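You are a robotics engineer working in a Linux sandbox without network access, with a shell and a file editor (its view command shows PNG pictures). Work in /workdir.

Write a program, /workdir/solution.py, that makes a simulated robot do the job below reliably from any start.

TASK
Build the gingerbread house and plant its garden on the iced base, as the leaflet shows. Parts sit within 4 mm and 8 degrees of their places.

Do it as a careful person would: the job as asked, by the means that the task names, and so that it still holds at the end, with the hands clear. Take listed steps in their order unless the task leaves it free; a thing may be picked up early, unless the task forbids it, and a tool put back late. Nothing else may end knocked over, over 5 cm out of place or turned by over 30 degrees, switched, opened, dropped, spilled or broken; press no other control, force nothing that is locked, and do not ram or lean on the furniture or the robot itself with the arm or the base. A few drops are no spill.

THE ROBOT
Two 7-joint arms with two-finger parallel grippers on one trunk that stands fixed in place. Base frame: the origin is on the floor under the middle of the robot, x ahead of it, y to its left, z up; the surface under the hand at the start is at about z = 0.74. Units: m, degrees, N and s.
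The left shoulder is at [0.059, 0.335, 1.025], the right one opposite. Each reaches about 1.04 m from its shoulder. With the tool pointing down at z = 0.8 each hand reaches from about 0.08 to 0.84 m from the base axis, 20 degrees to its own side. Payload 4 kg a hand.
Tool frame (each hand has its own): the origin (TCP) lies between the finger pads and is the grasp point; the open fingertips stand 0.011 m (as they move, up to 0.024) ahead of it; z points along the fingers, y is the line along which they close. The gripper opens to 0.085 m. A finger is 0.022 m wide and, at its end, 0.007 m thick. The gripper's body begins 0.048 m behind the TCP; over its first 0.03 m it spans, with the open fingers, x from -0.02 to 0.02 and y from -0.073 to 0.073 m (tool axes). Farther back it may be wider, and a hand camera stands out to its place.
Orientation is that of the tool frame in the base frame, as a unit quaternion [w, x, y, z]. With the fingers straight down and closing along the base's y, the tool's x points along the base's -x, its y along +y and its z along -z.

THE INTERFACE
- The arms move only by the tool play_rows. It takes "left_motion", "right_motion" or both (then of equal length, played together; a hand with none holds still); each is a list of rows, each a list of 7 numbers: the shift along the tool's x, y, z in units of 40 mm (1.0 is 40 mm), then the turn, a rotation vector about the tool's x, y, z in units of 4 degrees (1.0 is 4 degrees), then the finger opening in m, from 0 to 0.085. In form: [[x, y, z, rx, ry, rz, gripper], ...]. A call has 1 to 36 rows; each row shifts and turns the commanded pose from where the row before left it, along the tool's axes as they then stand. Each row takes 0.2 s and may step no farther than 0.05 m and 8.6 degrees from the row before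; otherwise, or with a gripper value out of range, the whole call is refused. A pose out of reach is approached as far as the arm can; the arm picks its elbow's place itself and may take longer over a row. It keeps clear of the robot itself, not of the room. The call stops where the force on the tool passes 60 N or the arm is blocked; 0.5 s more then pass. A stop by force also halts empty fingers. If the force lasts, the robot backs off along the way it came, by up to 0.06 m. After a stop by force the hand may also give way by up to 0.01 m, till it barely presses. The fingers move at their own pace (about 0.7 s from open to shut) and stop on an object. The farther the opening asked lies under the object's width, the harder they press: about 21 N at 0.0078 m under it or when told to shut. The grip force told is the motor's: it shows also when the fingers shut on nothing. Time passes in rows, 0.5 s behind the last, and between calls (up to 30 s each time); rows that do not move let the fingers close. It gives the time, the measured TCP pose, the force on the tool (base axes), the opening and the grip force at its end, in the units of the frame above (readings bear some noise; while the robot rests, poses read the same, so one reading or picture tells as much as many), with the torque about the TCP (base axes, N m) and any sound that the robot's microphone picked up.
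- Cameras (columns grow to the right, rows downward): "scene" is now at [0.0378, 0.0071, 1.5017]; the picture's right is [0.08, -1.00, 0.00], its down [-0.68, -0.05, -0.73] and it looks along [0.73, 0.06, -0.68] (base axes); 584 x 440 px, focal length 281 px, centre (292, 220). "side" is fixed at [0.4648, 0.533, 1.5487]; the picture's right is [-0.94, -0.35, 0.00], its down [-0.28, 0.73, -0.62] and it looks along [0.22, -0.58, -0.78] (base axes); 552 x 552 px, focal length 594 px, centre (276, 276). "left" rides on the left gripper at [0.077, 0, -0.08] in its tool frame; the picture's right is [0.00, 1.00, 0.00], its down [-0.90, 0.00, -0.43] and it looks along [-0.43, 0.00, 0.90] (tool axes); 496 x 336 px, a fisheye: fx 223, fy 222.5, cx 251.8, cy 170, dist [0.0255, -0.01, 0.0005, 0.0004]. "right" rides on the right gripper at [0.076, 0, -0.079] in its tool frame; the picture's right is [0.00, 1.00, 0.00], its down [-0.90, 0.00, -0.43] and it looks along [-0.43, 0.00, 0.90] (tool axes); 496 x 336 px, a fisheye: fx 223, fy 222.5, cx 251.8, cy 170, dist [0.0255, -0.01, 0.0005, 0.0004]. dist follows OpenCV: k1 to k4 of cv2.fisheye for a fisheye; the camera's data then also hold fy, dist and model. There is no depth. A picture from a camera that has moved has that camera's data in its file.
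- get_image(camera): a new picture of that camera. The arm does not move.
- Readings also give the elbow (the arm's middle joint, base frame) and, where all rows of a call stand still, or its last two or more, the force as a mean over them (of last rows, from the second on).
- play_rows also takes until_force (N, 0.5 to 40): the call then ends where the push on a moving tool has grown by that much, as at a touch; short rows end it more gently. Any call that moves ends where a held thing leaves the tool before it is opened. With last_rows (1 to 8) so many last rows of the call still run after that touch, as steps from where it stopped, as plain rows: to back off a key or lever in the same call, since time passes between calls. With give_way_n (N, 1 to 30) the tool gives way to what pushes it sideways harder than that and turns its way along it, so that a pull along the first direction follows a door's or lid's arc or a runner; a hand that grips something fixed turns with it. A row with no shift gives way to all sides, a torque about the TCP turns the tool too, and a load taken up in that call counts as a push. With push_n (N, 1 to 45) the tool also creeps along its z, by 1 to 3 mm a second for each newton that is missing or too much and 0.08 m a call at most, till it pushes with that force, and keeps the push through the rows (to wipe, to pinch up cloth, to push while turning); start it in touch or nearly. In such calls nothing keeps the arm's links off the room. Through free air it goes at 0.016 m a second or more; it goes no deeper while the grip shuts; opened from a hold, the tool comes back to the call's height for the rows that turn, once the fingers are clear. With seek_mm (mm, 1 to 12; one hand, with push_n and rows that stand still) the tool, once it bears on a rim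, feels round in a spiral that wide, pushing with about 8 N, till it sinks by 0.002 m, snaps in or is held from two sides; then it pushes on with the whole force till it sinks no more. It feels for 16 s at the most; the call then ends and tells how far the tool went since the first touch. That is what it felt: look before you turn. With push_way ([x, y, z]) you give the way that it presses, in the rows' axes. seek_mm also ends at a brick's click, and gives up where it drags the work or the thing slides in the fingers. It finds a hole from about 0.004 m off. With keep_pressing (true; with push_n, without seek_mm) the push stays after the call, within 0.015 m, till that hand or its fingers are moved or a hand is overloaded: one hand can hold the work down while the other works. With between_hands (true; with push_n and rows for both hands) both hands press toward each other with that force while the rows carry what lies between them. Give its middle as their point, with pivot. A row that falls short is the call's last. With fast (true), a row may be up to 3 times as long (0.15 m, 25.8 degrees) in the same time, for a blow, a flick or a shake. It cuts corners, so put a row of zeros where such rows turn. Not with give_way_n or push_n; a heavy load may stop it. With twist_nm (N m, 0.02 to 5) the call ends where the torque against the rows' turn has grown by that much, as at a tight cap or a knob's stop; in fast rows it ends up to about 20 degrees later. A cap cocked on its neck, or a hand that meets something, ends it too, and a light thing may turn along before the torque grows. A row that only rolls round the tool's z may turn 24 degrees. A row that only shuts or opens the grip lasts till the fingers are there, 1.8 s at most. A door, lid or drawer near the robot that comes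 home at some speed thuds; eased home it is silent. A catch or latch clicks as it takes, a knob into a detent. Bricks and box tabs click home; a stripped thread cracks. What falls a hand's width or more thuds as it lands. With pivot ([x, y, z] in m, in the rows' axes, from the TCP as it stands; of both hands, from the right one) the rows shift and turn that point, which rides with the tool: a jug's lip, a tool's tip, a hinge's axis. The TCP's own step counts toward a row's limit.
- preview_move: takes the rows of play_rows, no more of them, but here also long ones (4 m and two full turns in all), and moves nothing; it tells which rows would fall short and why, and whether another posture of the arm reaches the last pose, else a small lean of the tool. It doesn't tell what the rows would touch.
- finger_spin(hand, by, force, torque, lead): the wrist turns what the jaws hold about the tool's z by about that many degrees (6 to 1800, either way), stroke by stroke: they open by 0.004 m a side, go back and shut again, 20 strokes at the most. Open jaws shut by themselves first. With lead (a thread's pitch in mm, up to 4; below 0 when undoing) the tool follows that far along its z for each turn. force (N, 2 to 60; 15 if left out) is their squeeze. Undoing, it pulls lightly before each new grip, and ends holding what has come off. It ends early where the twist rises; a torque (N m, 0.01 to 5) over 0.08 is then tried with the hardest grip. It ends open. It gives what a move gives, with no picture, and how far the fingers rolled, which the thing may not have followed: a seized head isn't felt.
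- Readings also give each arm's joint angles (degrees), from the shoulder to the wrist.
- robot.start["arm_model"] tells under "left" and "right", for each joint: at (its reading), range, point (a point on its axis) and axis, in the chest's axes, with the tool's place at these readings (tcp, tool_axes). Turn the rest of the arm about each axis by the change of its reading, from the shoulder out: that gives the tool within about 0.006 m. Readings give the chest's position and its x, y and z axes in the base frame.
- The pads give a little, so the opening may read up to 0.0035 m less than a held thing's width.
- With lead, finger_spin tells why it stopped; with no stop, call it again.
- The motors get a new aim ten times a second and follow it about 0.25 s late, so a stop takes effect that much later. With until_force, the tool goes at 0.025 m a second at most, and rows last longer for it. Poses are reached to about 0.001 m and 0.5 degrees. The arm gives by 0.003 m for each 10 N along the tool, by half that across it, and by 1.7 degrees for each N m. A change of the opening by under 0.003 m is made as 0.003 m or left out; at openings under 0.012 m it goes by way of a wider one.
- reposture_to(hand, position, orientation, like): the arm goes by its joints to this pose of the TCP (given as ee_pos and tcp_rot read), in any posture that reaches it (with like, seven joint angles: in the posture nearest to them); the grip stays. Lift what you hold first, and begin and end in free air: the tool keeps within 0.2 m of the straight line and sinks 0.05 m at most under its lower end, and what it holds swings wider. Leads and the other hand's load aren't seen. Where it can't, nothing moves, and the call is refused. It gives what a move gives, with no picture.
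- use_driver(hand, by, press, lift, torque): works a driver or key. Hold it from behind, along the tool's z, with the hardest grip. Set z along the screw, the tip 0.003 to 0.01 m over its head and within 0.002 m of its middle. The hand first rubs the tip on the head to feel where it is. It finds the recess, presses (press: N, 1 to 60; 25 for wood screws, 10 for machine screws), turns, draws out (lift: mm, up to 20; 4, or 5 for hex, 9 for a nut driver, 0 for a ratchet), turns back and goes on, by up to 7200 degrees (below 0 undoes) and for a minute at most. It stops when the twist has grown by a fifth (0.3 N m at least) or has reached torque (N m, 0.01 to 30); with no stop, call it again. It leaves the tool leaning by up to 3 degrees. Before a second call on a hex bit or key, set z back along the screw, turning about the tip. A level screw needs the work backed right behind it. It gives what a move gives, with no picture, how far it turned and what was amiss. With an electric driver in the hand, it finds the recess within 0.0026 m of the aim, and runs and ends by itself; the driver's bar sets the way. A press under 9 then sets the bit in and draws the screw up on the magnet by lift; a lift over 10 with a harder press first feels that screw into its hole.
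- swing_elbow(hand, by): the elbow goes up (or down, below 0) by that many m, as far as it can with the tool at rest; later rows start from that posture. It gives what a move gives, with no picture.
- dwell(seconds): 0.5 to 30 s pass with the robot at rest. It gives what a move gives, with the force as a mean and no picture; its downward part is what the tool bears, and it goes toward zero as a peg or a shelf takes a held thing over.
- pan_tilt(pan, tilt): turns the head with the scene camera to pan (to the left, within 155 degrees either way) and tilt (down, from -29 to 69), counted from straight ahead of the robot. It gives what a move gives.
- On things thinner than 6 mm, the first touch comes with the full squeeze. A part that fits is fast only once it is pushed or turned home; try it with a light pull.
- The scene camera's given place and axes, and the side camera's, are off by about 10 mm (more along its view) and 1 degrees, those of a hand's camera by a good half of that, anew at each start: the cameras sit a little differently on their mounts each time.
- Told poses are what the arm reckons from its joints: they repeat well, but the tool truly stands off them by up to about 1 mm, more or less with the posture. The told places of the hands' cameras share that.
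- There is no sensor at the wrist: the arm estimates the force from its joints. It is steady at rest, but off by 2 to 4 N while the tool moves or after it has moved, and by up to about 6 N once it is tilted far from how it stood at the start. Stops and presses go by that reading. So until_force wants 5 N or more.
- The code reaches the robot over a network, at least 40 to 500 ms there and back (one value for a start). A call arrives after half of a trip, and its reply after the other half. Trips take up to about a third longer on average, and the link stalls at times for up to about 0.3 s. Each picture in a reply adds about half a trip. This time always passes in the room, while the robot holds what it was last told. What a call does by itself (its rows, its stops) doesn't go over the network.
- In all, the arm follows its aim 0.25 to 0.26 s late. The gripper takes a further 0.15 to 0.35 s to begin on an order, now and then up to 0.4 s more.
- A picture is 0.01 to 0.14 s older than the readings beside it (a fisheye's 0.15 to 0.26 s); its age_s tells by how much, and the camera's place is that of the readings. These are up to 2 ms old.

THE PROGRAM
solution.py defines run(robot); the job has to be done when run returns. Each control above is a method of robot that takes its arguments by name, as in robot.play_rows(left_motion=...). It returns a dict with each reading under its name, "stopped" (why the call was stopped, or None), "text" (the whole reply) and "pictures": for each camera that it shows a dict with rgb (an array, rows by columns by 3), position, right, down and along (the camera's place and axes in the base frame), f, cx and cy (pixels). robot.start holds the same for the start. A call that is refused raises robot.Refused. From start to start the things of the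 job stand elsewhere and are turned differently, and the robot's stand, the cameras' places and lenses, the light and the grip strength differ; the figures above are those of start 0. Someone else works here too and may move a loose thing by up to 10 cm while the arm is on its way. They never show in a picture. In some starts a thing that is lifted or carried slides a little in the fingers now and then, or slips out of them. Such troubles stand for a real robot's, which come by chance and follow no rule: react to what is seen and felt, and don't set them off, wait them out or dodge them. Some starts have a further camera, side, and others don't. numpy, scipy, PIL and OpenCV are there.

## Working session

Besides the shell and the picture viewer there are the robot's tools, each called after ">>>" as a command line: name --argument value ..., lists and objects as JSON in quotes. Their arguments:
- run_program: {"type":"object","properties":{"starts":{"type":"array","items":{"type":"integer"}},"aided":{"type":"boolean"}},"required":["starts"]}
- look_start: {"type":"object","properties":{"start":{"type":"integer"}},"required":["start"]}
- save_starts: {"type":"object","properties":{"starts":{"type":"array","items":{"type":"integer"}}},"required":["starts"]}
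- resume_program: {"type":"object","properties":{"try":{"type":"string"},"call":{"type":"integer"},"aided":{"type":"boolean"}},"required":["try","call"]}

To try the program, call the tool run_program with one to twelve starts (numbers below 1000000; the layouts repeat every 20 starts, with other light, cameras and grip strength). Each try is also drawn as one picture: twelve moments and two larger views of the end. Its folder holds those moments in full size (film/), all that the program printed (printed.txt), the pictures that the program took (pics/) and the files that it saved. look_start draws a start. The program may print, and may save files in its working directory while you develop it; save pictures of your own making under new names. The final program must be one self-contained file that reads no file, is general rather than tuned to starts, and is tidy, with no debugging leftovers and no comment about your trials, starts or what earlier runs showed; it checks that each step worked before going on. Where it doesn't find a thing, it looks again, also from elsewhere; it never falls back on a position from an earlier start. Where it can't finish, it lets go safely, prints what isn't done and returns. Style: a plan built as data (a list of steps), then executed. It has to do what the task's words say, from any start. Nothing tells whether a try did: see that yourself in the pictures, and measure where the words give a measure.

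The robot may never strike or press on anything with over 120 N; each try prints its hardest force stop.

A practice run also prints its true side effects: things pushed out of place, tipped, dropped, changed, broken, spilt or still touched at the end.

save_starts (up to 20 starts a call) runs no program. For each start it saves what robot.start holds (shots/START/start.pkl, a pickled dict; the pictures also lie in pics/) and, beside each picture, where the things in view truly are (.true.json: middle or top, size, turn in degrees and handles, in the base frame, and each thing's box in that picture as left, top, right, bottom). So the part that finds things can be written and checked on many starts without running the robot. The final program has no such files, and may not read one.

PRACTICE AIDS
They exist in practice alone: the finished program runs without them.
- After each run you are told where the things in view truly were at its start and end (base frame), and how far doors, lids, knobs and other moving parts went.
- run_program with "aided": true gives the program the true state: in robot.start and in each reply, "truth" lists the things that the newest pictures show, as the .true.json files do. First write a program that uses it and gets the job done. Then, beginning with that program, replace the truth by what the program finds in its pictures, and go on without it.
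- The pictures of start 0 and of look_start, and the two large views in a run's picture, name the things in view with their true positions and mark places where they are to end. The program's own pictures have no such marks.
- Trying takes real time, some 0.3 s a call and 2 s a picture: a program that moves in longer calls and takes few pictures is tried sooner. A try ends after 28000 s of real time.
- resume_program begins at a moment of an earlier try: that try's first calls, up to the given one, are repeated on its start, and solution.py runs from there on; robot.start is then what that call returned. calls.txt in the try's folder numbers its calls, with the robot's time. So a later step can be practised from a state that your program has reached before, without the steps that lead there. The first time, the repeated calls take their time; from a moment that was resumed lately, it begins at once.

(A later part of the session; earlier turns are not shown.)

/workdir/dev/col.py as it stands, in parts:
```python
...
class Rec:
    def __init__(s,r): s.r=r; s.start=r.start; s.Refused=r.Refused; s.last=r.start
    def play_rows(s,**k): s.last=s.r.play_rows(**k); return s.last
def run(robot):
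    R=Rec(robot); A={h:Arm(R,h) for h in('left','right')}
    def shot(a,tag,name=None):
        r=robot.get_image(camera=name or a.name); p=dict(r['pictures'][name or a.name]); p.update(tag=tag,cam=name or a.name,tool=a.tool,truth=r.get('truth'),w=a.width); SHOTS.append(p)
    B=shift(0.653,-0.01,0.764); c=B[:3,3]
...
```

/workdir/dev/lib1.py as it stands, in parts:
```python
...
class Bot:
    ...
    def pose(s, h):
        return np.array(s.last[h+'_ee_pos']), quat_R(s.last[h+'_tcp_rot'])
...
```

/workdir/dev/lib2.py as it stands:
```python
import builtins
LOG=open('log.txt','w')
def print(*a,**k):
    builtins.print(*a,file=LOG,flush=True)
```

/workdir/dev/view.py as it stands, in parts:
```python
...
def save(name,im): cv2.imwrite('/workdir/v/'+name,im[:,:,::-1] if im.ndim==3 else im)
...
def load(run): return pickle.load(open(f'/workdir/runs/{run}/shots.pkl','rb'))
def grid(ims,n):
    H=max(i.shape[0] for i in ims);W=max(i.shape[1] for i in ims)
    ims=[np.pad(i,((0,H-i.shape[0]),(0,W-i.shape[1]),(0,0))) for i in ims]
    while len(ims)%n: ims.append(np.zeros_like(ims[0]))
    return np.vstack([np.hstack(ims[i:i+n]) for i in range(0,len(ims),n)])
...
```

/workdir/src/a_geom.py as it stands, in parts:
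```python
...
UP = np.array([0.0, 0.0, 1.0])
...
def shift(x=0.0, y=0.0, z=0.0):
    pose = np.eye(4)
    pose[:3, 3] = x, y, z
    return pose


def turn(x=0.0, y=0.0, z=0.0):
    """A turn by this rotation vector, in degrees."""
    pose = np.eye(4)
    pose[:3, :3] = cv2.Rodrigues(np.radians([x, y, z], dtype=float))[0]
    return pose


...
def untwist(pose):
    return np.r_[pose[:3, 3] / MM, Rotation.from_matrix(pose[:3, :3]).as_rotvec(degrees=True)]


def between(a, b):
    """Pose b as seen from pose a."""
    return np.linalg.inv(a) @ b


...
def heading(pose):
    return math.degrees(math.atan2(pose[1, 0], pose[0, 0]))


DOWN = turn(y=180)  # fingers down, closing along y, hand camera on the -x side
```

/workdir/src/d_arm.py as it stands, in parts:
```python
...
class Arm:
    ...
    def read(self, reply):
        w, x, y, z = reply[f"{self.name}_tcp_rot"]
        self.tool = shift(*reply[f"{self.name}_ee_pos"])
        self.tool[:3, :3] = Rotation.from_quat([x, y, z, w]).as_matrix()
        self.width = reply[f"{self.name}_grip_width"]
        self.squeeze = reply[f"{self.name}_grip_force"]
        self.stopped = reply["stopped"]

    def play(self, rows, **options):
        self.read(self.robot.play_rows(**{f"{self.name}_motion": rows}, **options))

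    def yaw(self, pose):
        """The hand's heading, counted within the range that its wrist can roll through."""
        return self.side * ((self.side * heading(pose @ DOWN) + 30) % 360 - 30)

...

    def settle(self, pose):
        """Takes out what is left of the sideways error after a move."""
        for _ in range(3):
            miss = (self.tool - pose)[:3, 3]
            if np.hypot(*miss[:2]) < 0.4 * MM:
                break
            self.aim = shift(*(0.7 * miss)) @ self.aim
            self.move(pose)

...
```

View /workdir/runs/015_start7/film.png

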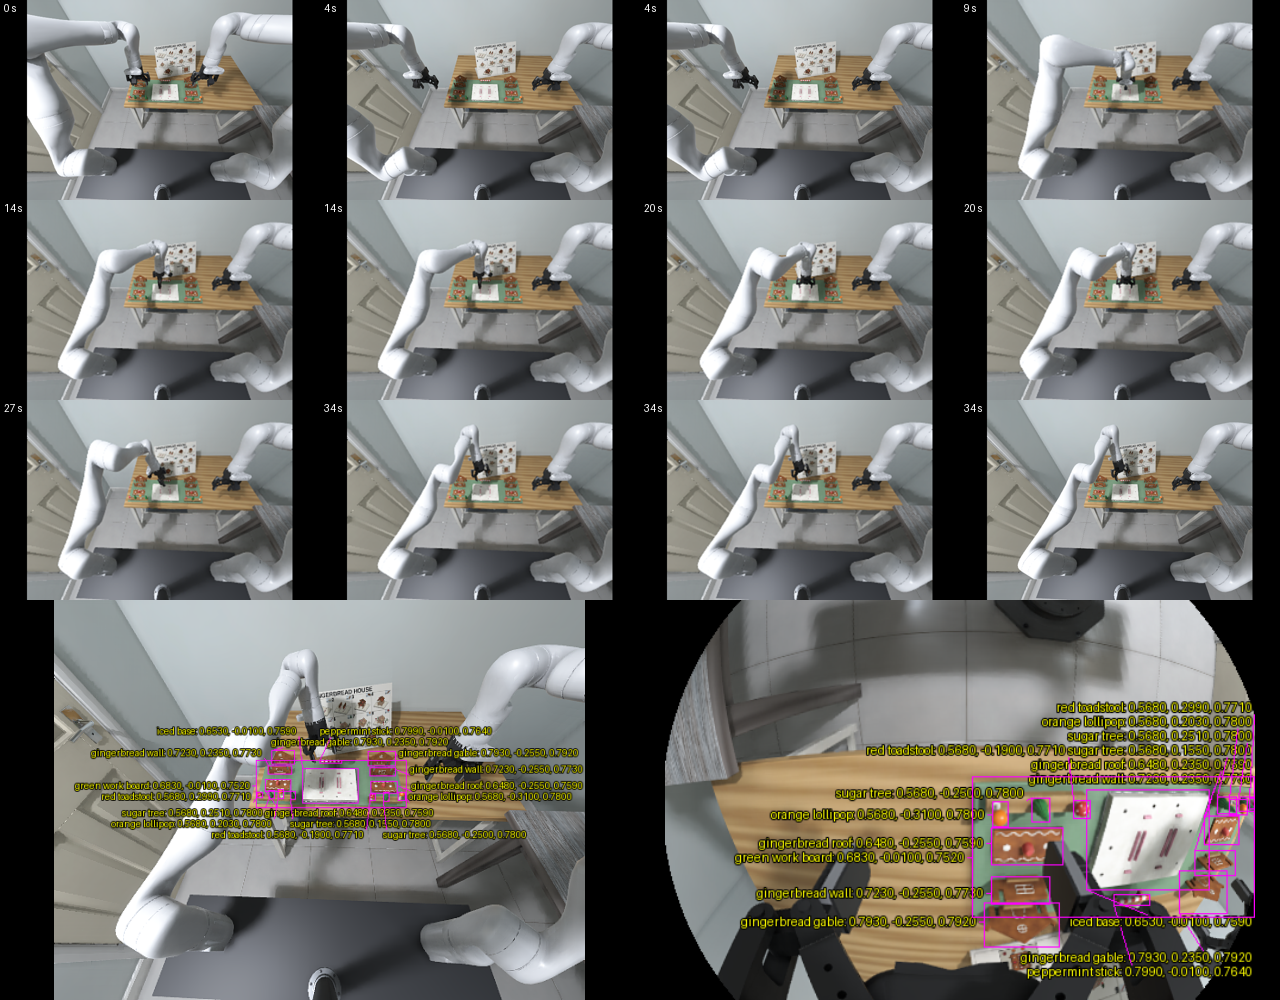

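```bash
cd /workdir; python3 - <<'E'
import pickle
s=pickle.load(open('shots/7/start.pkl','rb'))
for h in ('left','right'):
    print(h,[ (j['range']) for j in s['arm_model'][h]['joints']] if 'joints' in s['arm_model'][h] else s['arm_model'][h])
print(s.keys())
E
python3 - <<'E'
import re
p='/workdir/dev/col.py'
t=open(p).read()
t=t.replace("def play_rows(s,**k): s.last=s.r.play_rows(**k); return s.last",
"""def play_rows(s,**k):
        s.last=s.r.play_rows(**k); h='left' if 'left_motion' in k else 'right'
        print('   ',h,len(k[h+'_motion']),np.round(s.last[h+'_ee_pos'],3),s.last[h+'_joint angles'],np.round(s.last[h+'_elbow'],2),s.last['stopped'],[l for l in s.last['text'].split('\\n') if 'short' in l or 'reach' in l])
        return s.last""")
open(p,'w').write(t)
E
cat dev/lib2.py src/a_geom.py src/d_arm.py dev/col.py > solution.py
```

```text
left {'at': [-4.88, 32.18, -41.23, 80.67, 21.46, 74.99, 142.65], 'range': [[-175.0, 175.0], [-126.0, 126.0], [-175.0, 175.0], [2.0, 145.0], [-175.0, 175.0], [-117.0, 117.0], [-175.0, 175.0]], 'point': [[0.06, 0.33, -0.1284], [0.0595, 0.3354, 0.0], [0.1707, 0.3512, 0.1781], [0.2792, 0.3557, 0.3583], [0.4359, 0.2282, 0.3068], [0.5171, 0.1658, 0.2795], [0.5174, 0.166, 0.112]], 'axis': [[0.0, 0.0, -1.0], [-0.085, 0.9964, 0.0], [0.5307, 0.0453, 0.8463], [0.4919, 0.7968, -0.3511], [0.7671, -0.5873, -0.2581], [0.6084, 0.7936, 0.0026], [0.0024, 0.0015, -1.0]], 'slides': [False, False, False, False, False, False, False], 'tcp': [0.5177, 0.1662, -0.03], 'tool_axes': [[-1.0, 0.0023, -0.0024], [0.0023, 1.0, 0.0015], [0.0024, 0.0015, -1.0]]}
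right {'at': [-23.84, 31.71, -61.23, 84.59, 27.86, 80.09, 141.45], 'range': [[-175.0, 175.0], [-126.0, 126.0], [-175.0, 175.0], [2.0, 145.0], [-175.0, 175.0], [-117.0, 117.0], [-175.0, 175.0]], 'point': [[0.06, -0.33, -0.1284], [0.0578, -0.3349, 0.0], [0.1564, -0.3854, 0.179], [0.2544, -0.4254, 0.3609], [0.412, -0.2928, 0.328], [0.4935, -0.2277, 0.3099], [0.4934, -0.2275, 0.1424]], 'axis': [[0.0, 0.0, 1.0], [0.4042, 0.9147, 0.0], [-0.4808, 0.2124, -0.8507], [-0.4875, 0.7417, 0.4607], [-0.7709, -0.6134, 0.1717], [-0.6226, 0.7825, 0.0004], [0.0, -0.0005, 1.0]], 'slides': [False, False, False, False, False, False, False], 'tcp': [0.4934, -0.2274, 0.0003], 'tool_axes': [[-1.0, 0.0008, 0.0], [0.0008, 1.0, 0.0005], [0.0, 0.0005, -1.0]]}
dict_keys(['stopped', 'text', 'time', 'left_ee_pos', 'left_tcp_rot', 'left_ft_force', 'left_wrist_torque', 'left_grip_width', 'left_grip_force', 'left_joint angles', 'left_elbow', 'right_ee_pos', 'right_tcp_rot', 'right_ft_force', 'right_wrist_torque', 'right_grip_width', 'right_grip_force', 'right_joint angles', 'right_elbow', 'chest position', 'chest axes', 'head pan, tilt', 'pictures', 'arm_model'])
```

>>> run_program --starts '[7]' --aided true

```text
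start 7: the program crashed; ended at 34 s after 26 calls; force stops 0; side effects: none; picture: runs/016_start7/film.png
truly, at the start (base frame, m): gingerbread wall middle [0.723, 0.235, 0.773], turned -90.0 degrees; gingerbread gable middle [0.793, 0.235, 0.792], turned -90.0 degrees; gingerbread roof middle [0.648, 0.235, 0.759], turned 0.0 degrees; gingerbread wall middle [0.723, -0.255, 0.773], turned -90.0 degrees; gingerbread gable middle [0.793, -0.255, 0.792], turned -90.0 degrees; gingerbread roof middle [0.648, -0.255, 0.759], turned 0.0 degrees; peppermint stick middle [0.799, -0.01, 0.764], turned 0.0 degrees; sugar tree middle [0.568, 0.155, 0.78], turned -90.0 degrees; sugar tree middle [0.568, 0.251, 0.78], turned -90.0 degrees; sugar tree middle [0.568, -0.25, 0.78], turned -90.0 degrees; orange lollipop middle [0.568, 0.203, 0.78], turned -90.0 degrees; orange lollipop middle [0.568, -0.31, 0.78], turned -90.0 degrees; red toadstool middle [0.568, 0.299, 0.771], turned -90.0 degrees; red toadstool middle [0.568, -0.19, 0.771], turned -90.0 degrees; iced base middle [0.653, -0.01, 0.759], turned -90.0 degrees; green work board middle [0.683, -0.01, 0.752], turned -90.0 degrees
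truly, at the end (base frame, m): gingerbread wall middle [0.723, 0.235, 0.773], turned -90.0 degrees; gingerbread gable middle [0.793, 0.235, 0.792], turned -90.0 degrees; gingerbread roof middle [0.648, 0.235, 0.759], turned 0.0 degrees; gingerbread wall middle [0.723, -0.255, 0.773], turned -90.0 degrees; gingerbread gable middle [0.793, -0.255, 0.792], turned -90.0 degrees; gingerbread roof middle [0.648, -0.255, 0.759], turned 0.0 degrees; peppermint stick middle [0.799, -0.01, 0.764], turned 0.0 degrees; sugar tree middle [0.568, 0.155, 0.78], turned -90.0 degrees; sugar tree middle [0.568, 0.251, 0.78], turned -90.0 degrees; sugar tree middle [0.568, -0.25, 0.78], turned -90.0 degrees; orange lollipop middle [0.568, 0.203, 0.78], turned -90.0 degrees; orange lollipop middle [0.568, -0.31, 0.78], turned -90.0 degrees; red toadstool middle [0.568, 0.299, 0.771], turned -90.0 degrees; red toadstool middle [0.568, -0.19, 0.771], turned -90.0 degrees; iced base middle [0.653, -0.01, 0.759], turned -90.0 degrees; green work board middle [0.683, -0.01, 0.752], turned -90.0 degrees
Traceback (most recent call last):
  File "solution.py", line 208, in run
    a.travel(a.viewpoint(c+[x,y*a.side,0],.26),.93); shot(a,'survey')
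    ~~~~~~~~^^^^^^^^^^^^^^^^^^^^^^^^^^^^^^^^^^^^^^^
  File "solution.py", line 152, in travel
    raise Trouble(f"the {self.name} arm did not get to {pose[:3, 3].round(3)}")
<run_path>.Trouble: the left arm did not get to [0.646 0.13  0.944]
```

```bash
cd /workdir; cut -c1-330 runs/016_start7/log.txt
```

```text
    left 7 [0.479 0.36  1.   ] [-34.6, 23.3, -43.3, 93.0, 16.8, 70.4, 168.1] [0.19 0.43 1.41] None []
    right 6 [ 0.48 -0.36  1.  ] [-44.9, 30.7, -63.4, 92.3, 28.2, 74.6, 157.0] [ 0.2  -0.48  1.39] None []
    left 11 [ 0.675 -0.003  0.945] [22.3, 62.9, -33.2, 25.0, 29.6, 91.9, 144.1] [0.41 0.19 1.22] None []
    left 3 [ 0.642 -0.01   0.891] [24.1, 46.9, -25.0, 74.9, 46.4, 49.7, 113.5] [0.34 0.21 1.31] None []
    left 6 [ 0.661 -0.024  0.89 ] [36.3, 66.8, -17.1, 27.1, 36.9, 90.6, 102.4] [0.38 0.11 1.19] None []
    left 11 [0.653 0.037 0.864] [19.3, 59.9, -21.0, 44.9, 18.3, 77.9, 55.7] [0.4  0.22 1.24] None []
    left 4 [0.653 0.08  0.854] [-4.5, 56.6, -35.5, 66.7, 6.2, 55.3, 71.8] [0.41 0.36 1.26] None []
    left 12 [ 0.564 -0.009  0.855] [60.3, 42.6, 29.8, 92.7, -7.0, 29.5, -35.4] [0.21 0.08 1.33] None []
    left 4 [ 0.608 -0.01   0.874] [35.3, 54.7, 9.6, 51.1, -8.1, 75.0, -27.7] [0.34 0.14 1.27] None []
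    left 9 [ 0.61  -0.073  0.865] [49.5, 67.4, 27.6, 29.2, -8.3, 88.8, -88.7] [0.32 0.04 1.18] None []
    left 8 [ 0.652 -0.055  0.864] [37.5, 67.3, 23.0, 26.2, -21.1, 87.5, -117.8] [0.37 0.1  1.18] None []
    left 4 [0.653 0.002 0.891] [22.5, 51.9, 9.9, 59.5, -35.3, 65.6, -92.9] [0.37 0.21 1.28] None []
    left 36 [0.652 0.025 0.932] [18.9, 73.8, 6.2, 1.4, -26.0, 113.3, -69.0] [0.44 0.2  1.14] None ['left hand out of reach, approached as far as the arm can: row 8 (row 8: joint 4 at its end (1 is at the shoulder); short by 0.002 m and 5.0 degrees)']
    left 3 [0.654 0.02  0.932] [19.4, 73.9, -2.7, 1.2, -16.3, 112.5, -55.1] [0.44 0.2  1.14] None []
    left 29 [0.654 0.02  0.932] [19.5, 73.3, -2.5, 2.3, -16.3, 111.8, -54.8] [0.44 0.2  1.15] None ['left hand out of reach, approached as far as the arm can: row 1 (row 1: joint 4 at its end (1 is at the shoulder); short by 0.004 m and 7.0 degrees)']
```

```bash
cd /workdir; python3 - <<'E'
p='src/d_arm.py'
t=open(p).read()
a=t.index("    def yaw(self, pose):"); b=t.index("    def settle(self, pose):")
t=t[:a]+'''    def attitude(self, pose):
        """The hand's lean from straight down, and its heading within the wrist's range of roll."""
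        axis = np.cross(pose[:3, 2], UP)
        size = np.linalg.norm(axis)
        lean = axis * math.degrees(math.atan2(size, -pose[2, 2])) / max(size, 1e-9)
        yaw = heading(turn(*-lean) @ pose @ DOWN)
        return np.r_[lean[:2], self.side * ((self.side * yaw + 30) % 360 - 30)]

    def line(self, start, end, step):
        """Poses from start to end, rolling the way round that the wrist allows."""
        first = self.attitude(start)
        change, way = self.attitude(end) - first, end[:3, 3] - start[:3, 3]
        count = max(1, math.ceil(max(np.linalg.norm(way) / step, np.linalg.norm(change) / 7.5)))
        poses = []
        for t in np.arange(1, count + 1) / count:
            lean_x, lean_y, yaw = first + t * change
            poses.append(shift(*(start[:3, 3] + t * way)) @ turn(lean_x, lean_y) @ turn(z=yaw) @ DOWN)
        return poses

    def move(self, *stations, step=0.04, **options):
        """Goes straight through the stations; tells whether the last one was reached."""
        poses = [self.aim]
        for station in stations:
            poses += self.line(poses[-1], station, step)
        for first in range(0, len(poses) - 1, 36):
            leg = poses[first:first + 37]
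            self.play([[*map(float, untwist(between(a, b)) / [40, 40, 40, 4, 4, 4]), self.opening]
                       for a, b in zip(leg, leg[1:])], **options)
            miss = untwist(between(leg[-1], self.tool))
            if self.stopped or np.linalg.norm(miss[:3]) > 4 or np.linalg.norm(miss[3:]) > 2:
                self.aim = self.tool
                return False
        self.aim = poses[-1]
        return True

'''+t[b:]
open(p,'w').write(t)
E
cat dev/lib2.py src/a_geom.py src/d_arm.py dev/col.py > solution.py
```

```text
(no output)
```

>>> run_program --starts '[7]' --aided true

```text
start 7: the program ran to its end; ended at 617 s after 434 calls; force stops 0; side effects: house gable1 broken; picture: runs/017_start7/film.png
truly, at the start (base frame, m): gingerbread wall middle [0.723, 0.235, 0.773], turned -90.0 degrees; gingerbread gable middle [0.793, 0.235, 0.792], turned -90.0 degrees; gingerbread roof middle [0.648, 0.235, 0.759], turned 0.0 degrees; gingerbread wall middle [0.723, -0.255, 0.773], turned -90.0 degrees; gingerbread gable middle [0.793, -0.255, 0.792], turned -90.0 degrees; gingerbread roof middle [0.648, -0.255, 0.759], turned 0.0 degrees; peppermint stick middle [0.799, -0.01, 0.764], turned 0.0 degrees; sugar tree middle [0.568, 0.155, 0.78], turned -90.0 degrees; sugar tree middle [0.568, 0.251, 0.78], turned -90.0 degrees; sugar tree middle [0.568, -0.25, 0.78], turned -90.0 degrees; orange lollipop middle [0.568, 0.203, 0.78], turned -90.0 degrees; orange lollipop middle [0.568, -0.31, 0.78], turned -90.0 degrees; red toadstool middle [0.568, 0.299, 0.771], turned -90.0 degrees; red toadstool middle [0.568, -0.19, 0.771], turned -90.0 degrees; iced base middle [0.653, -0.01, 0.759], turned -90.0 degrees; green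 work board middle [0.683, -0.01, 0.752], turned -90.0 degrees
truly, at the end (base frame, m): gingerbread wall middle [0.652, 0.029, 0.789], turned 179.0 degrees; gingerbread gable middle [0.612, -0.01, 0.808], turned -90.0 degrees; gingerbread roof middle [0.679, 0.05, 0.81], turned 54.0 degrees; gingerbread wall middle [0.652, -0.05, 0.789], turned -1.0 degrees; gingerbread gable middle [-14.304, -8.094, -59.956], turned -90.0 degrees; gingerbread roof middle [0.747, -0.082, 0.776], turned 0.0 degrees; peppermint stick middle [0.687, 0.012, 0.774], turned 110.0 degrees; sugar tree middle [0.653, -0.107, 0.78], turned -90.0 degrees; sugar tree middle [0.713, 0.086, 0.78], turned -90.0 degrees; sugar tree middle [0.697, -0.096, 0.778], turned -175.0 degrees; orange lollipop middle [0.546, 0.039, 0.761], turned -98.0 degrees; orange lollipop middle [0.547, -0.056, 0.761], turned -87.0 degrees; red toadstool middle [0.633, 0.087, 0.771], turned -90.0 degrees; red toadstool middle [0.583, -0.1, 0.771], turned -90.0 degrees
```

```bash
cd /workdir; grep -v '^    ' runs/017_start7/log.txt; grep -n 'reach' runs/017_start7/log.txt | cut -c1-300; cat dev/e11.py
```

```text
wall left False [ 0.1 -0.2  0.9] 0.006 3.2
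wall right False [-0.3 -0.1  0.7] 0.006 4.2
gable right False [ 0.4 -0.  -0.8] 0.006 4.9
gable left False [-0.2 -0.3 -0.6] 0.006 4.9
roof left False [-0.1  0.2  0.2] 0.0176 7.2
roof right False [-0.1  0.2 -0.3] 0.0176 6.4
stick right False [-0.2  0.   1.1] 0.012 5.6
tree left False [-0.   0.6  0.3] 0.022 4.8
tree right True [ -0.3  -0.7 -14.9] 0.0216 5.4
tree right True [-0.1 -0.1 -3.8] 0.022 3.8
lolly right True [ -2.9  -0.1 -10.6] 0.0196 5.0
lolly left True [ -3.4  -1.1 -11.3] 0.0196 5.1
toad left True [ 1.1  0.2 -8.2] 0.0208 6.8
toad right False [-0.1  0.1  0.6] 0.0208 7.1
def things(b):
    t=b.last.get('truth'); t=t['things'] if isinstance(t,dict) else t
    return [x for x in t if 'board' not in x['name'] and 'leaflet' not in x['name']]
def job(b):
    prev={'t':things(b)}
    def held(h,name,tag):
        p,R=b.pose(h)
        t=[x for x in things(b) if name in x['name']]
        if not t: print('   HELD',name,tag,'none'); return
        x=min(t,key=lambda x:np.linalg.norm(V(*x['centre'])-p))
        print('   HELD',name,h,tag,np.round(R.T@(V(*x['centre'])-p)*1000).tolist(),x['yaw'],x['tilt'],'w',b.last[h+'_grip_width'],'gf',b.last[h+'_grip_force'])
        cur=things(b)
        for y in cur:
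            if y is x: continue
            d=min([np.linalg.norm(V(*y['centre'])-V(*o['centre'])) for o in prev['t'] if o['name']==y['name']]+[9])
            if 8>d>0.0015: print('   MOVED',y['name'],y['centre'],y['yaw'],y['tilt'],'by',round(d,4))
        prev['t']=cur
    def pick(h,p,R,y,op,close,up=0.03,tag=''):
        travel(b,h,p+Z*0.045-V(0.004,0,0)*(p[0]>0.78),R,y,g=op)
        if tag=='roof':
            x=min([x for x in things(b) if 'roof' in x['name']],key=lambda x:np.linalg.norm(V(*x['centre'])-p))
            if np.linalg.norm(V(*x['centre'])[:2]-p[:2])>0.002:
                print('   MOVED roof to',x['centre'],x['yaw']); p=V(*x['centre'][:2],p[2]); R=Rz(x['yaw'])@R; b.go(h,p+Z*0.045,R)
        b.go(h,p,R,step=0.01,tag='down'); b.settle(h,p,R); held(h,tag,'before')
        if close<0.007:
            for k in range(14):
                b.grip(h,(0.010,0.0124,0.0164,0.0104,0.0112,0.0133,0.0092)[k%7]); b.grip(h,0.0053)
                if b.last[h+'_grip_force']>2: break
            print('   TRIES',tag,h,k+1,b.last[h+'_grip_force'])
        else: b.grip(h,close)
        held(h,tag,'gripped')
        b.go(h,p+Z*up-V(0.002,0,0)*(p[0]>0.78),R,step=0.006,tag='lift'); held(h,tag,'lifted')
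    def place(h,p,R,y,above,op,tag='',out=None):
        travel(b,h,p+Z*above,R,y,z=0.94); b.settle(h,p+Z*above,R); held(h,tag,'over')
        b.go(h,p-Z*0.001,R,step=0.0015,until_force=6,tag='insert'); held(h,tag,'in')
        b.grip(h,op); 
        c,C=b.cmd[h]; b.go(h,c+(Z if out is None else out)*0.045,C,step=0.015,tag='leave'); held(h,tag,'left')
    park(b,'left'); park(b,'right')
    for h in ('left','right'):
        s=SG[h]; y=-0.01+s*0.245
        pick(h,V(0.723,y,0.793),down(90*s),90*s,0.028,0.004,tag='wall')
        place(h,B+V(0,s*0.04,0.045),down(0),0,0.012,0.02,tag='wall'); park(b,h)
    for h,x in (('right',0.04),('left',-0.04)):
        s=SG[h]; y=-0.01+s*0.245; R=Rx(-12*s)@down(90*s)
        pick(h,V(0.793,y,0.748)+Ry(-3.5)@V(0,0,0.068),Ry(-3.5)@R,90*s,0.028,0.004,tag='gable')
        place(h,B+V(x,0,0.068),R,90*s,0.052,0.02,tag='gable'); park(b,h)
    for h in ('left','right'):
        s=SG[h]; y=-0.01+s*0.245
        pick(h,V(0.648,y,0.748+0.031),down(0),0,0.035,0.0145,tag='roof')
        T=Rx(-35*s)
        place(h,B+V(0,0,0.0885)+T@V(0,s*0.0335,0.031),T@down(90*s),90*s,0.02,0.032,tag='roof',out=T@Z); park(b,h)
    h='right'; s=-1; R=Rx(25)@down(-90)
    off=-R[:,2]*0.0235   # from the stick's middle to the TCP
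    pick(h,V(0.799,-0.01,0.764)+Ry(-10)@off,Ry(-10)@R,-90,0.026,0.0095,tag='stick')
    Q=Rz(-90)
    place(h,B+V(0,0,0.0967)+Q@off,Q@R,-180,0.02,0.026,tag='stick'); park(b,h)
    for h,y,hole,z,kind in (('left',0.251,(60,96.5),0.7905,'tree'),('right',-0.25,(60,-97),0.7905,'tree'),('right',0.155,(0,-97),0.7905,'tree'),
                   ('left',0.203,(-78,30),0.8,'lolli'),('right',-0.31,(-78,-30),0.8,'lolli'),('left',0.299,(-20,96.5),0.794,'toad'),('right',-0.19,(-70,-90),0.794,'toad')):
        s=SG[h]
        if kind=='lolli':
            L=DOWN.T@Ry(-15)@DOWN; R0=down(90*s)@L; R1=down(0)@L; y0,y1=90*s,0; k=0.012
        else: R0=R1=down(270*s); y0=y1=270*s; k=0
        pick(h,V(0.568,y,z)-k*R0[:,2],R0,y0,0.036,dict(tree=0.019,lolli=0.0165,toad=0.0175)[kind],tag=kind)
        place(h,V(B[0]+hole[0]/1000,B[1]+hole[1]/1000,z)-k*R1[:,2],R1,y1,0.02,0.034,tag=kind)
        if y!=-0.25: park(b,h)
```

View /workdir/runs/017_start7/film.png

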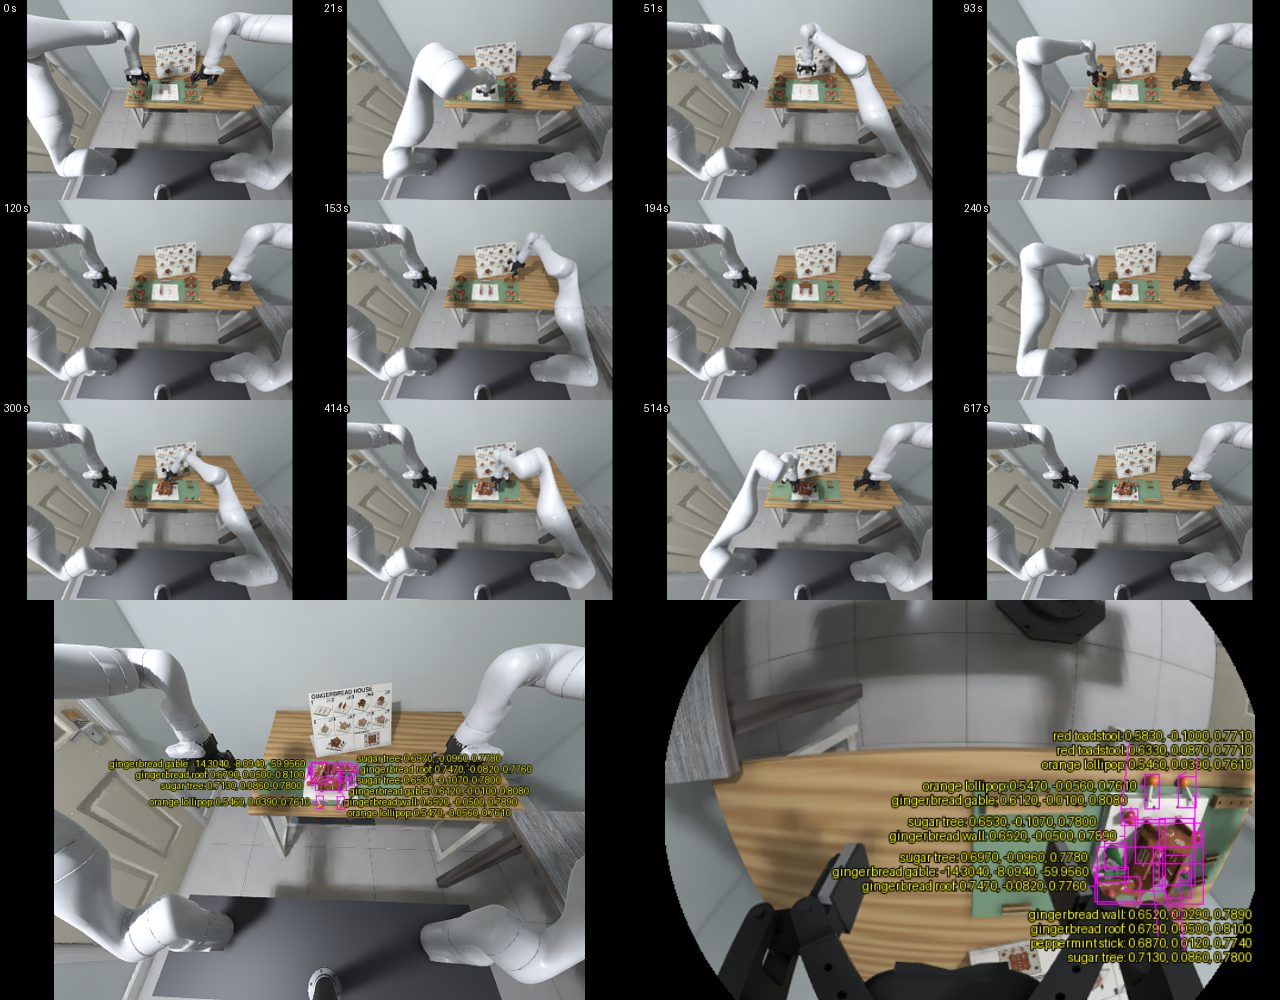

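```bash
cd /workdir/dev; cat > ld.py <<'E'
import pickle,cv2,numpy as np
def load(run):
    S=pickle.load(open(f'/workdir/runs/{run}/shots.pkl','rb'))
    for s in S:
        if 'png' in s: s['rgb']=cv2.imdecode(s.pop('png'),1)
        if isinstance(s.get('truth'),dict): s['truth']=s['truth']['things']
    return S
E
python3 - <<'E'
from ld import *
S=load('017_start7')
for i,s in enumerate(S):
    k=s['tag'].split()[0]
    if k in('gable','lolly') or i in range(71,78):
        nm={'lolly':'lolli'}.get(k,'gable')
        print(i,s['tag'],s['cam'],s['tool'][:3,3].round(3),s['w'],[(x['centre'],x['yaw'],x['tilt']) for x in s['truth'] if nm in x['name']])
E
```

```text
45 gable look1 right [ 0.729 -0.255  0.882] 0.06 [([0.793, 0.235, 0.792], -90.0, 0), ([0.793, -0.255, 0.792], -90.0, 0)]
46 gable look2 right [ 0.787 -0.254  0.872] 0.06 [([0.793, 0.235, 0.792], -90.0, 0), ([0.793, -0.255, 0.792], -90.0, 0)]
47 gable around right [ 0.789 -0.255  0.817] 0.028 [([0.793, 0.235, 0.792], -90.0, 0), ([0.793, -0.255, 0.792], -90.0, 0)]
48 gable lifted right [ 0.788 -0.255  0.847] 0.006 [([0.793, 0.235, 0.792], -90.0, 0), ([0.789, -0.256, 0.822], -90.0, 3)]
49 gable over right [ 0.693 -0.01   0.89 ] 0.006 [([0.793, 0.235, 0.792], -90.0, 0), ([0.693, -0.011, 0.865], -90.0, 0)]
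50 gable in right [ 0.693 -0.01   0.833] 0.006 [([0.793, 0.235, 0.792], -90.0, 0), ([0.693, -0.01, 0.808], -90.0, 0)]
51 gable left right [ 0.692 -0.009  0.888] 0.06 [([0.793, 0.235, 0.792], -90.0, 0), ([0.693, -0.01, 0.808], -90.0, 0)]
52 gable left2 right [ 0.633 -0.01   0.918] 0.06 [([0.793, 0.235, 0.792], -90.0, 0), ([0.693, -0.01, 0.808], -90.0, 0)]
53 gable look1 left [0.729 0.235 0.883] 0.06 [([0.793, 0.235, 0.792], -90.0, 0), ([0.693, -0.01, 0.808], -90.0, 0)]
54 gable look2 left [0.785 0.235 0.871] 0.06 [([0.793, 0.235, 0.792], -90.0, 0), ([0.693, -0.01, 0.808], -90.0, 0)]
55 gable around left [0.789 0.236 0.816] 0.028 [([0.793, 0.235, 0.792], -90.0, 0), ([0.693, -0.01, 0.808], -90.0, 0)]
56 gable lifted left [0.788 0.236 0.846] 0.006 [([0.789, 0.236, 0.822], -90.0, 3), ([0.693, -0.01, 0.808], -90.0, 0)]
57 gable over left [ 0.613 -0.01   0.89 ] 0.006 [([0.613, -0.01, 0.866], -90.0, 1), ([0.693, -0.01, 0.808], -90.0, 0)]
58 gable in left [ 0.613 -0.01   0.833] 0.006 [([0.613, -0.01, 0.809], -90.0, 1), ([0.693, -0.01, 0.808], -90.0, 0)]
59 gable left left [ 0.613 -0.01   0.888] 0.06 [([0.613, -0.01, 0.808], -90.0, 0), ([0.693, -0.01, 0.808], -90.0, 0)]
60 gable left2 left [ 0.553 -0.01   0.918] 0.06 [([0.613, -0.01, 0.808], -90.0, 0), ([0.693, -0.01, 0.808], -90.0, 0)]
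71 roof around right [ 0.648 -0.255  0.78 ] 0.0348 [([0.613, -0.01, 0.808], -90.0, 0), ([0.693, -0.01, 0.808], -90.0, 0)]
72 roof lifted right [ 0.648 -0.255  0.81 ] 0.0176 [([0.613, -0.01, 0.808], -90.0, 0), ([0.693, -0.01, 0.808], -90.0, 0)]
73 roof over right [ 0.653 -0.056  0.879] 0.0176 [([0.613, -0.01, 0.808], -90.0, 0), ([0.693, -0.01, 0.808], -90.0, 0)]
74 roof in right [ 0.653 -0.056  0.859] 0.0176 [([0.613, -0.01, 0.808], -90.0, 0), ([0.693, -0.01, 0.808], -90.0, 0)]
75 roof left right [ 0.653 -0.087  0.903] 0.06 [([0.613, -0.01, 0.808], -90.0, 0), ([0.693, -0.01, 0.808], -90.0, 0)]
76 roof left2 right [ 0.593 -0.087  0.933] 0.06 [([0.613, -0.01, 0.808], -90.0, 0), ([0.693, -0.01, 0.808], -90.0, 0)]
77 stick look1 right [ 0.735 -0.02   0.844] 0.06 [([0.612, -0.009, 0.808], -89.0, 2), ([-14.304, -8.094, -59.956], -90.0, 1)]
109 lolly look1 right [ 0.566 -0.371  0.881] 0.0604 [([0.568, 0.203, 0.78], -90.0, 0), ([0.568, -0.31, 0.78], -90.0, 0)]
110 lolly look2 right [ 0.565 -0.311  0.867] 0.0604 [([0.568, 0.203, 0.78], -90.0, 0), ([0.568, -0.31, 0.78], -90.0, 0)]
111 lolly around right [ 0.565 -0.31   0.812] 0.0364 [([0.568, 0.203, 0.78], -90.0, 0), ([0.568, -0.31, 0.78], -90.0, 0)]
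112 lolly lifted right [ 0.557 -0.309  0.841] 0.0196 [([0.568, 0.203, 0.78], -90.0, 0), ([0.561, -0.309, 0.811], -90.0, 3)]
113 lolly over right [ 0.572 -0.04   0.834] 0.0196 [([0.568, 0.203, 0.78], -90.0, 0), ([0.576, -0.041, 0.804], -90.0, 3)]
114 lolly in right [ 0.572 -0.04   0.823] 0.0196 [([0.568, 0.203, 0.78], -90.0, 0), ([0.576, -0.04, 0.794], -90.0, 4)]
115 lolly left right [ 0.572 -0.04   0.878] 0.06 [([0.568, 0.203, 0.78], -90.0, 0), ([0.547, -0.056, 0.761], -87.0, 124)]
116 lolly left2 right [ 0.572 -0.1    0.908] 0.06 [([0.568, 0.203, 0.78], -90.0, 0), ([0.547, -0.056, 0.761], -87.0, 124)]
117 lolly look1 left [0.565 0.263 0.882] 0.0604 [([0.568, 0.203, 0.78], -90.0, 0), ([0.547, -0.056, 0.761], -87.0, 124)]
118 lolly look2 left [0.565 0.204 0.867] 0.0604 [([0.568, 0.203, 0.78], -90.0, 0), ([0.547, -0.056, 0.761], -87.0, 124)]
119 lolly around left [0.565 0.203 0.812] 0.0364 [([0.568, 0.203, 0.78], -90.0, 0), ([0.547, -0.056, 0.761], -87.0, 124)]
120 lolly lifted left [0.556 0.204 0.842] 0.0196 [([0.561, 0.203, 0.811], -90.0, 3), ([0.547, -0.056, 0.761], -87.0, 124)]
121 lolly over left [0.572 0.02  0.835] 0.0196 [([0.576, 0.019, 0.803], -90.0, 3), ([0.547, -0.056, 0.761], -87.0, 124)]
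122 lolly in left [0.572 0.019 0.823] 0.0196 [([0.577, 0.019, 0.793], -90.0, 4), ([0.547, -0.056, 0.761], -87.0, 124)]
123 lolly left left [0.572 0.02  0.878] 0.06 [([0.546, 0.039, 0.761], -98.0, 124), ([0.547, -0.056, 0.761], -87.0, 124)]
124 lolly left2 left [0.572 0.08  0.909] 0.06 [([0.546, 0.039, 0.761], -98.0, 124), ([0.547, -0.056, 0.761], -87.0, 124)]
```

```bash
cd /workdir/dev; python3 - <<'E'
from ld import load
from view import grid,save
import cv2
S=load('017_start7')
print([(i,s['tag']) for i,s in enumerate(S) if 'look1' in s['tag']])
def g(idx,name,n=3):
    ims=[]
    for i in idx:
        im=S[i]['rgb'].copy(); cv2.putText(im,f"{i} {S[i]['tag']}",(5,15),0,0.5,(255,255,0),1); ims.append(im)
    save(name,grid(ims,n))
g(list(range(29,37))+[11],'a.png')
g(list(range(45,53))+[12],'b.png')
E
```

```text
[(29, 'wall look1'), (37, 'wall look1'), (45, 'gable look1'), (53, 'gable look1'), (61, 'roof look1'), (69, 'roof look1'), (77, 'stick look1'), (85, 'tree look1'), (93, 'tree look1'), (101, 'tree look1'), (109, 'lolly look1'), (117, 'lolly look1'), (125, 'toad look1'), (133, 'toad look1')]
```

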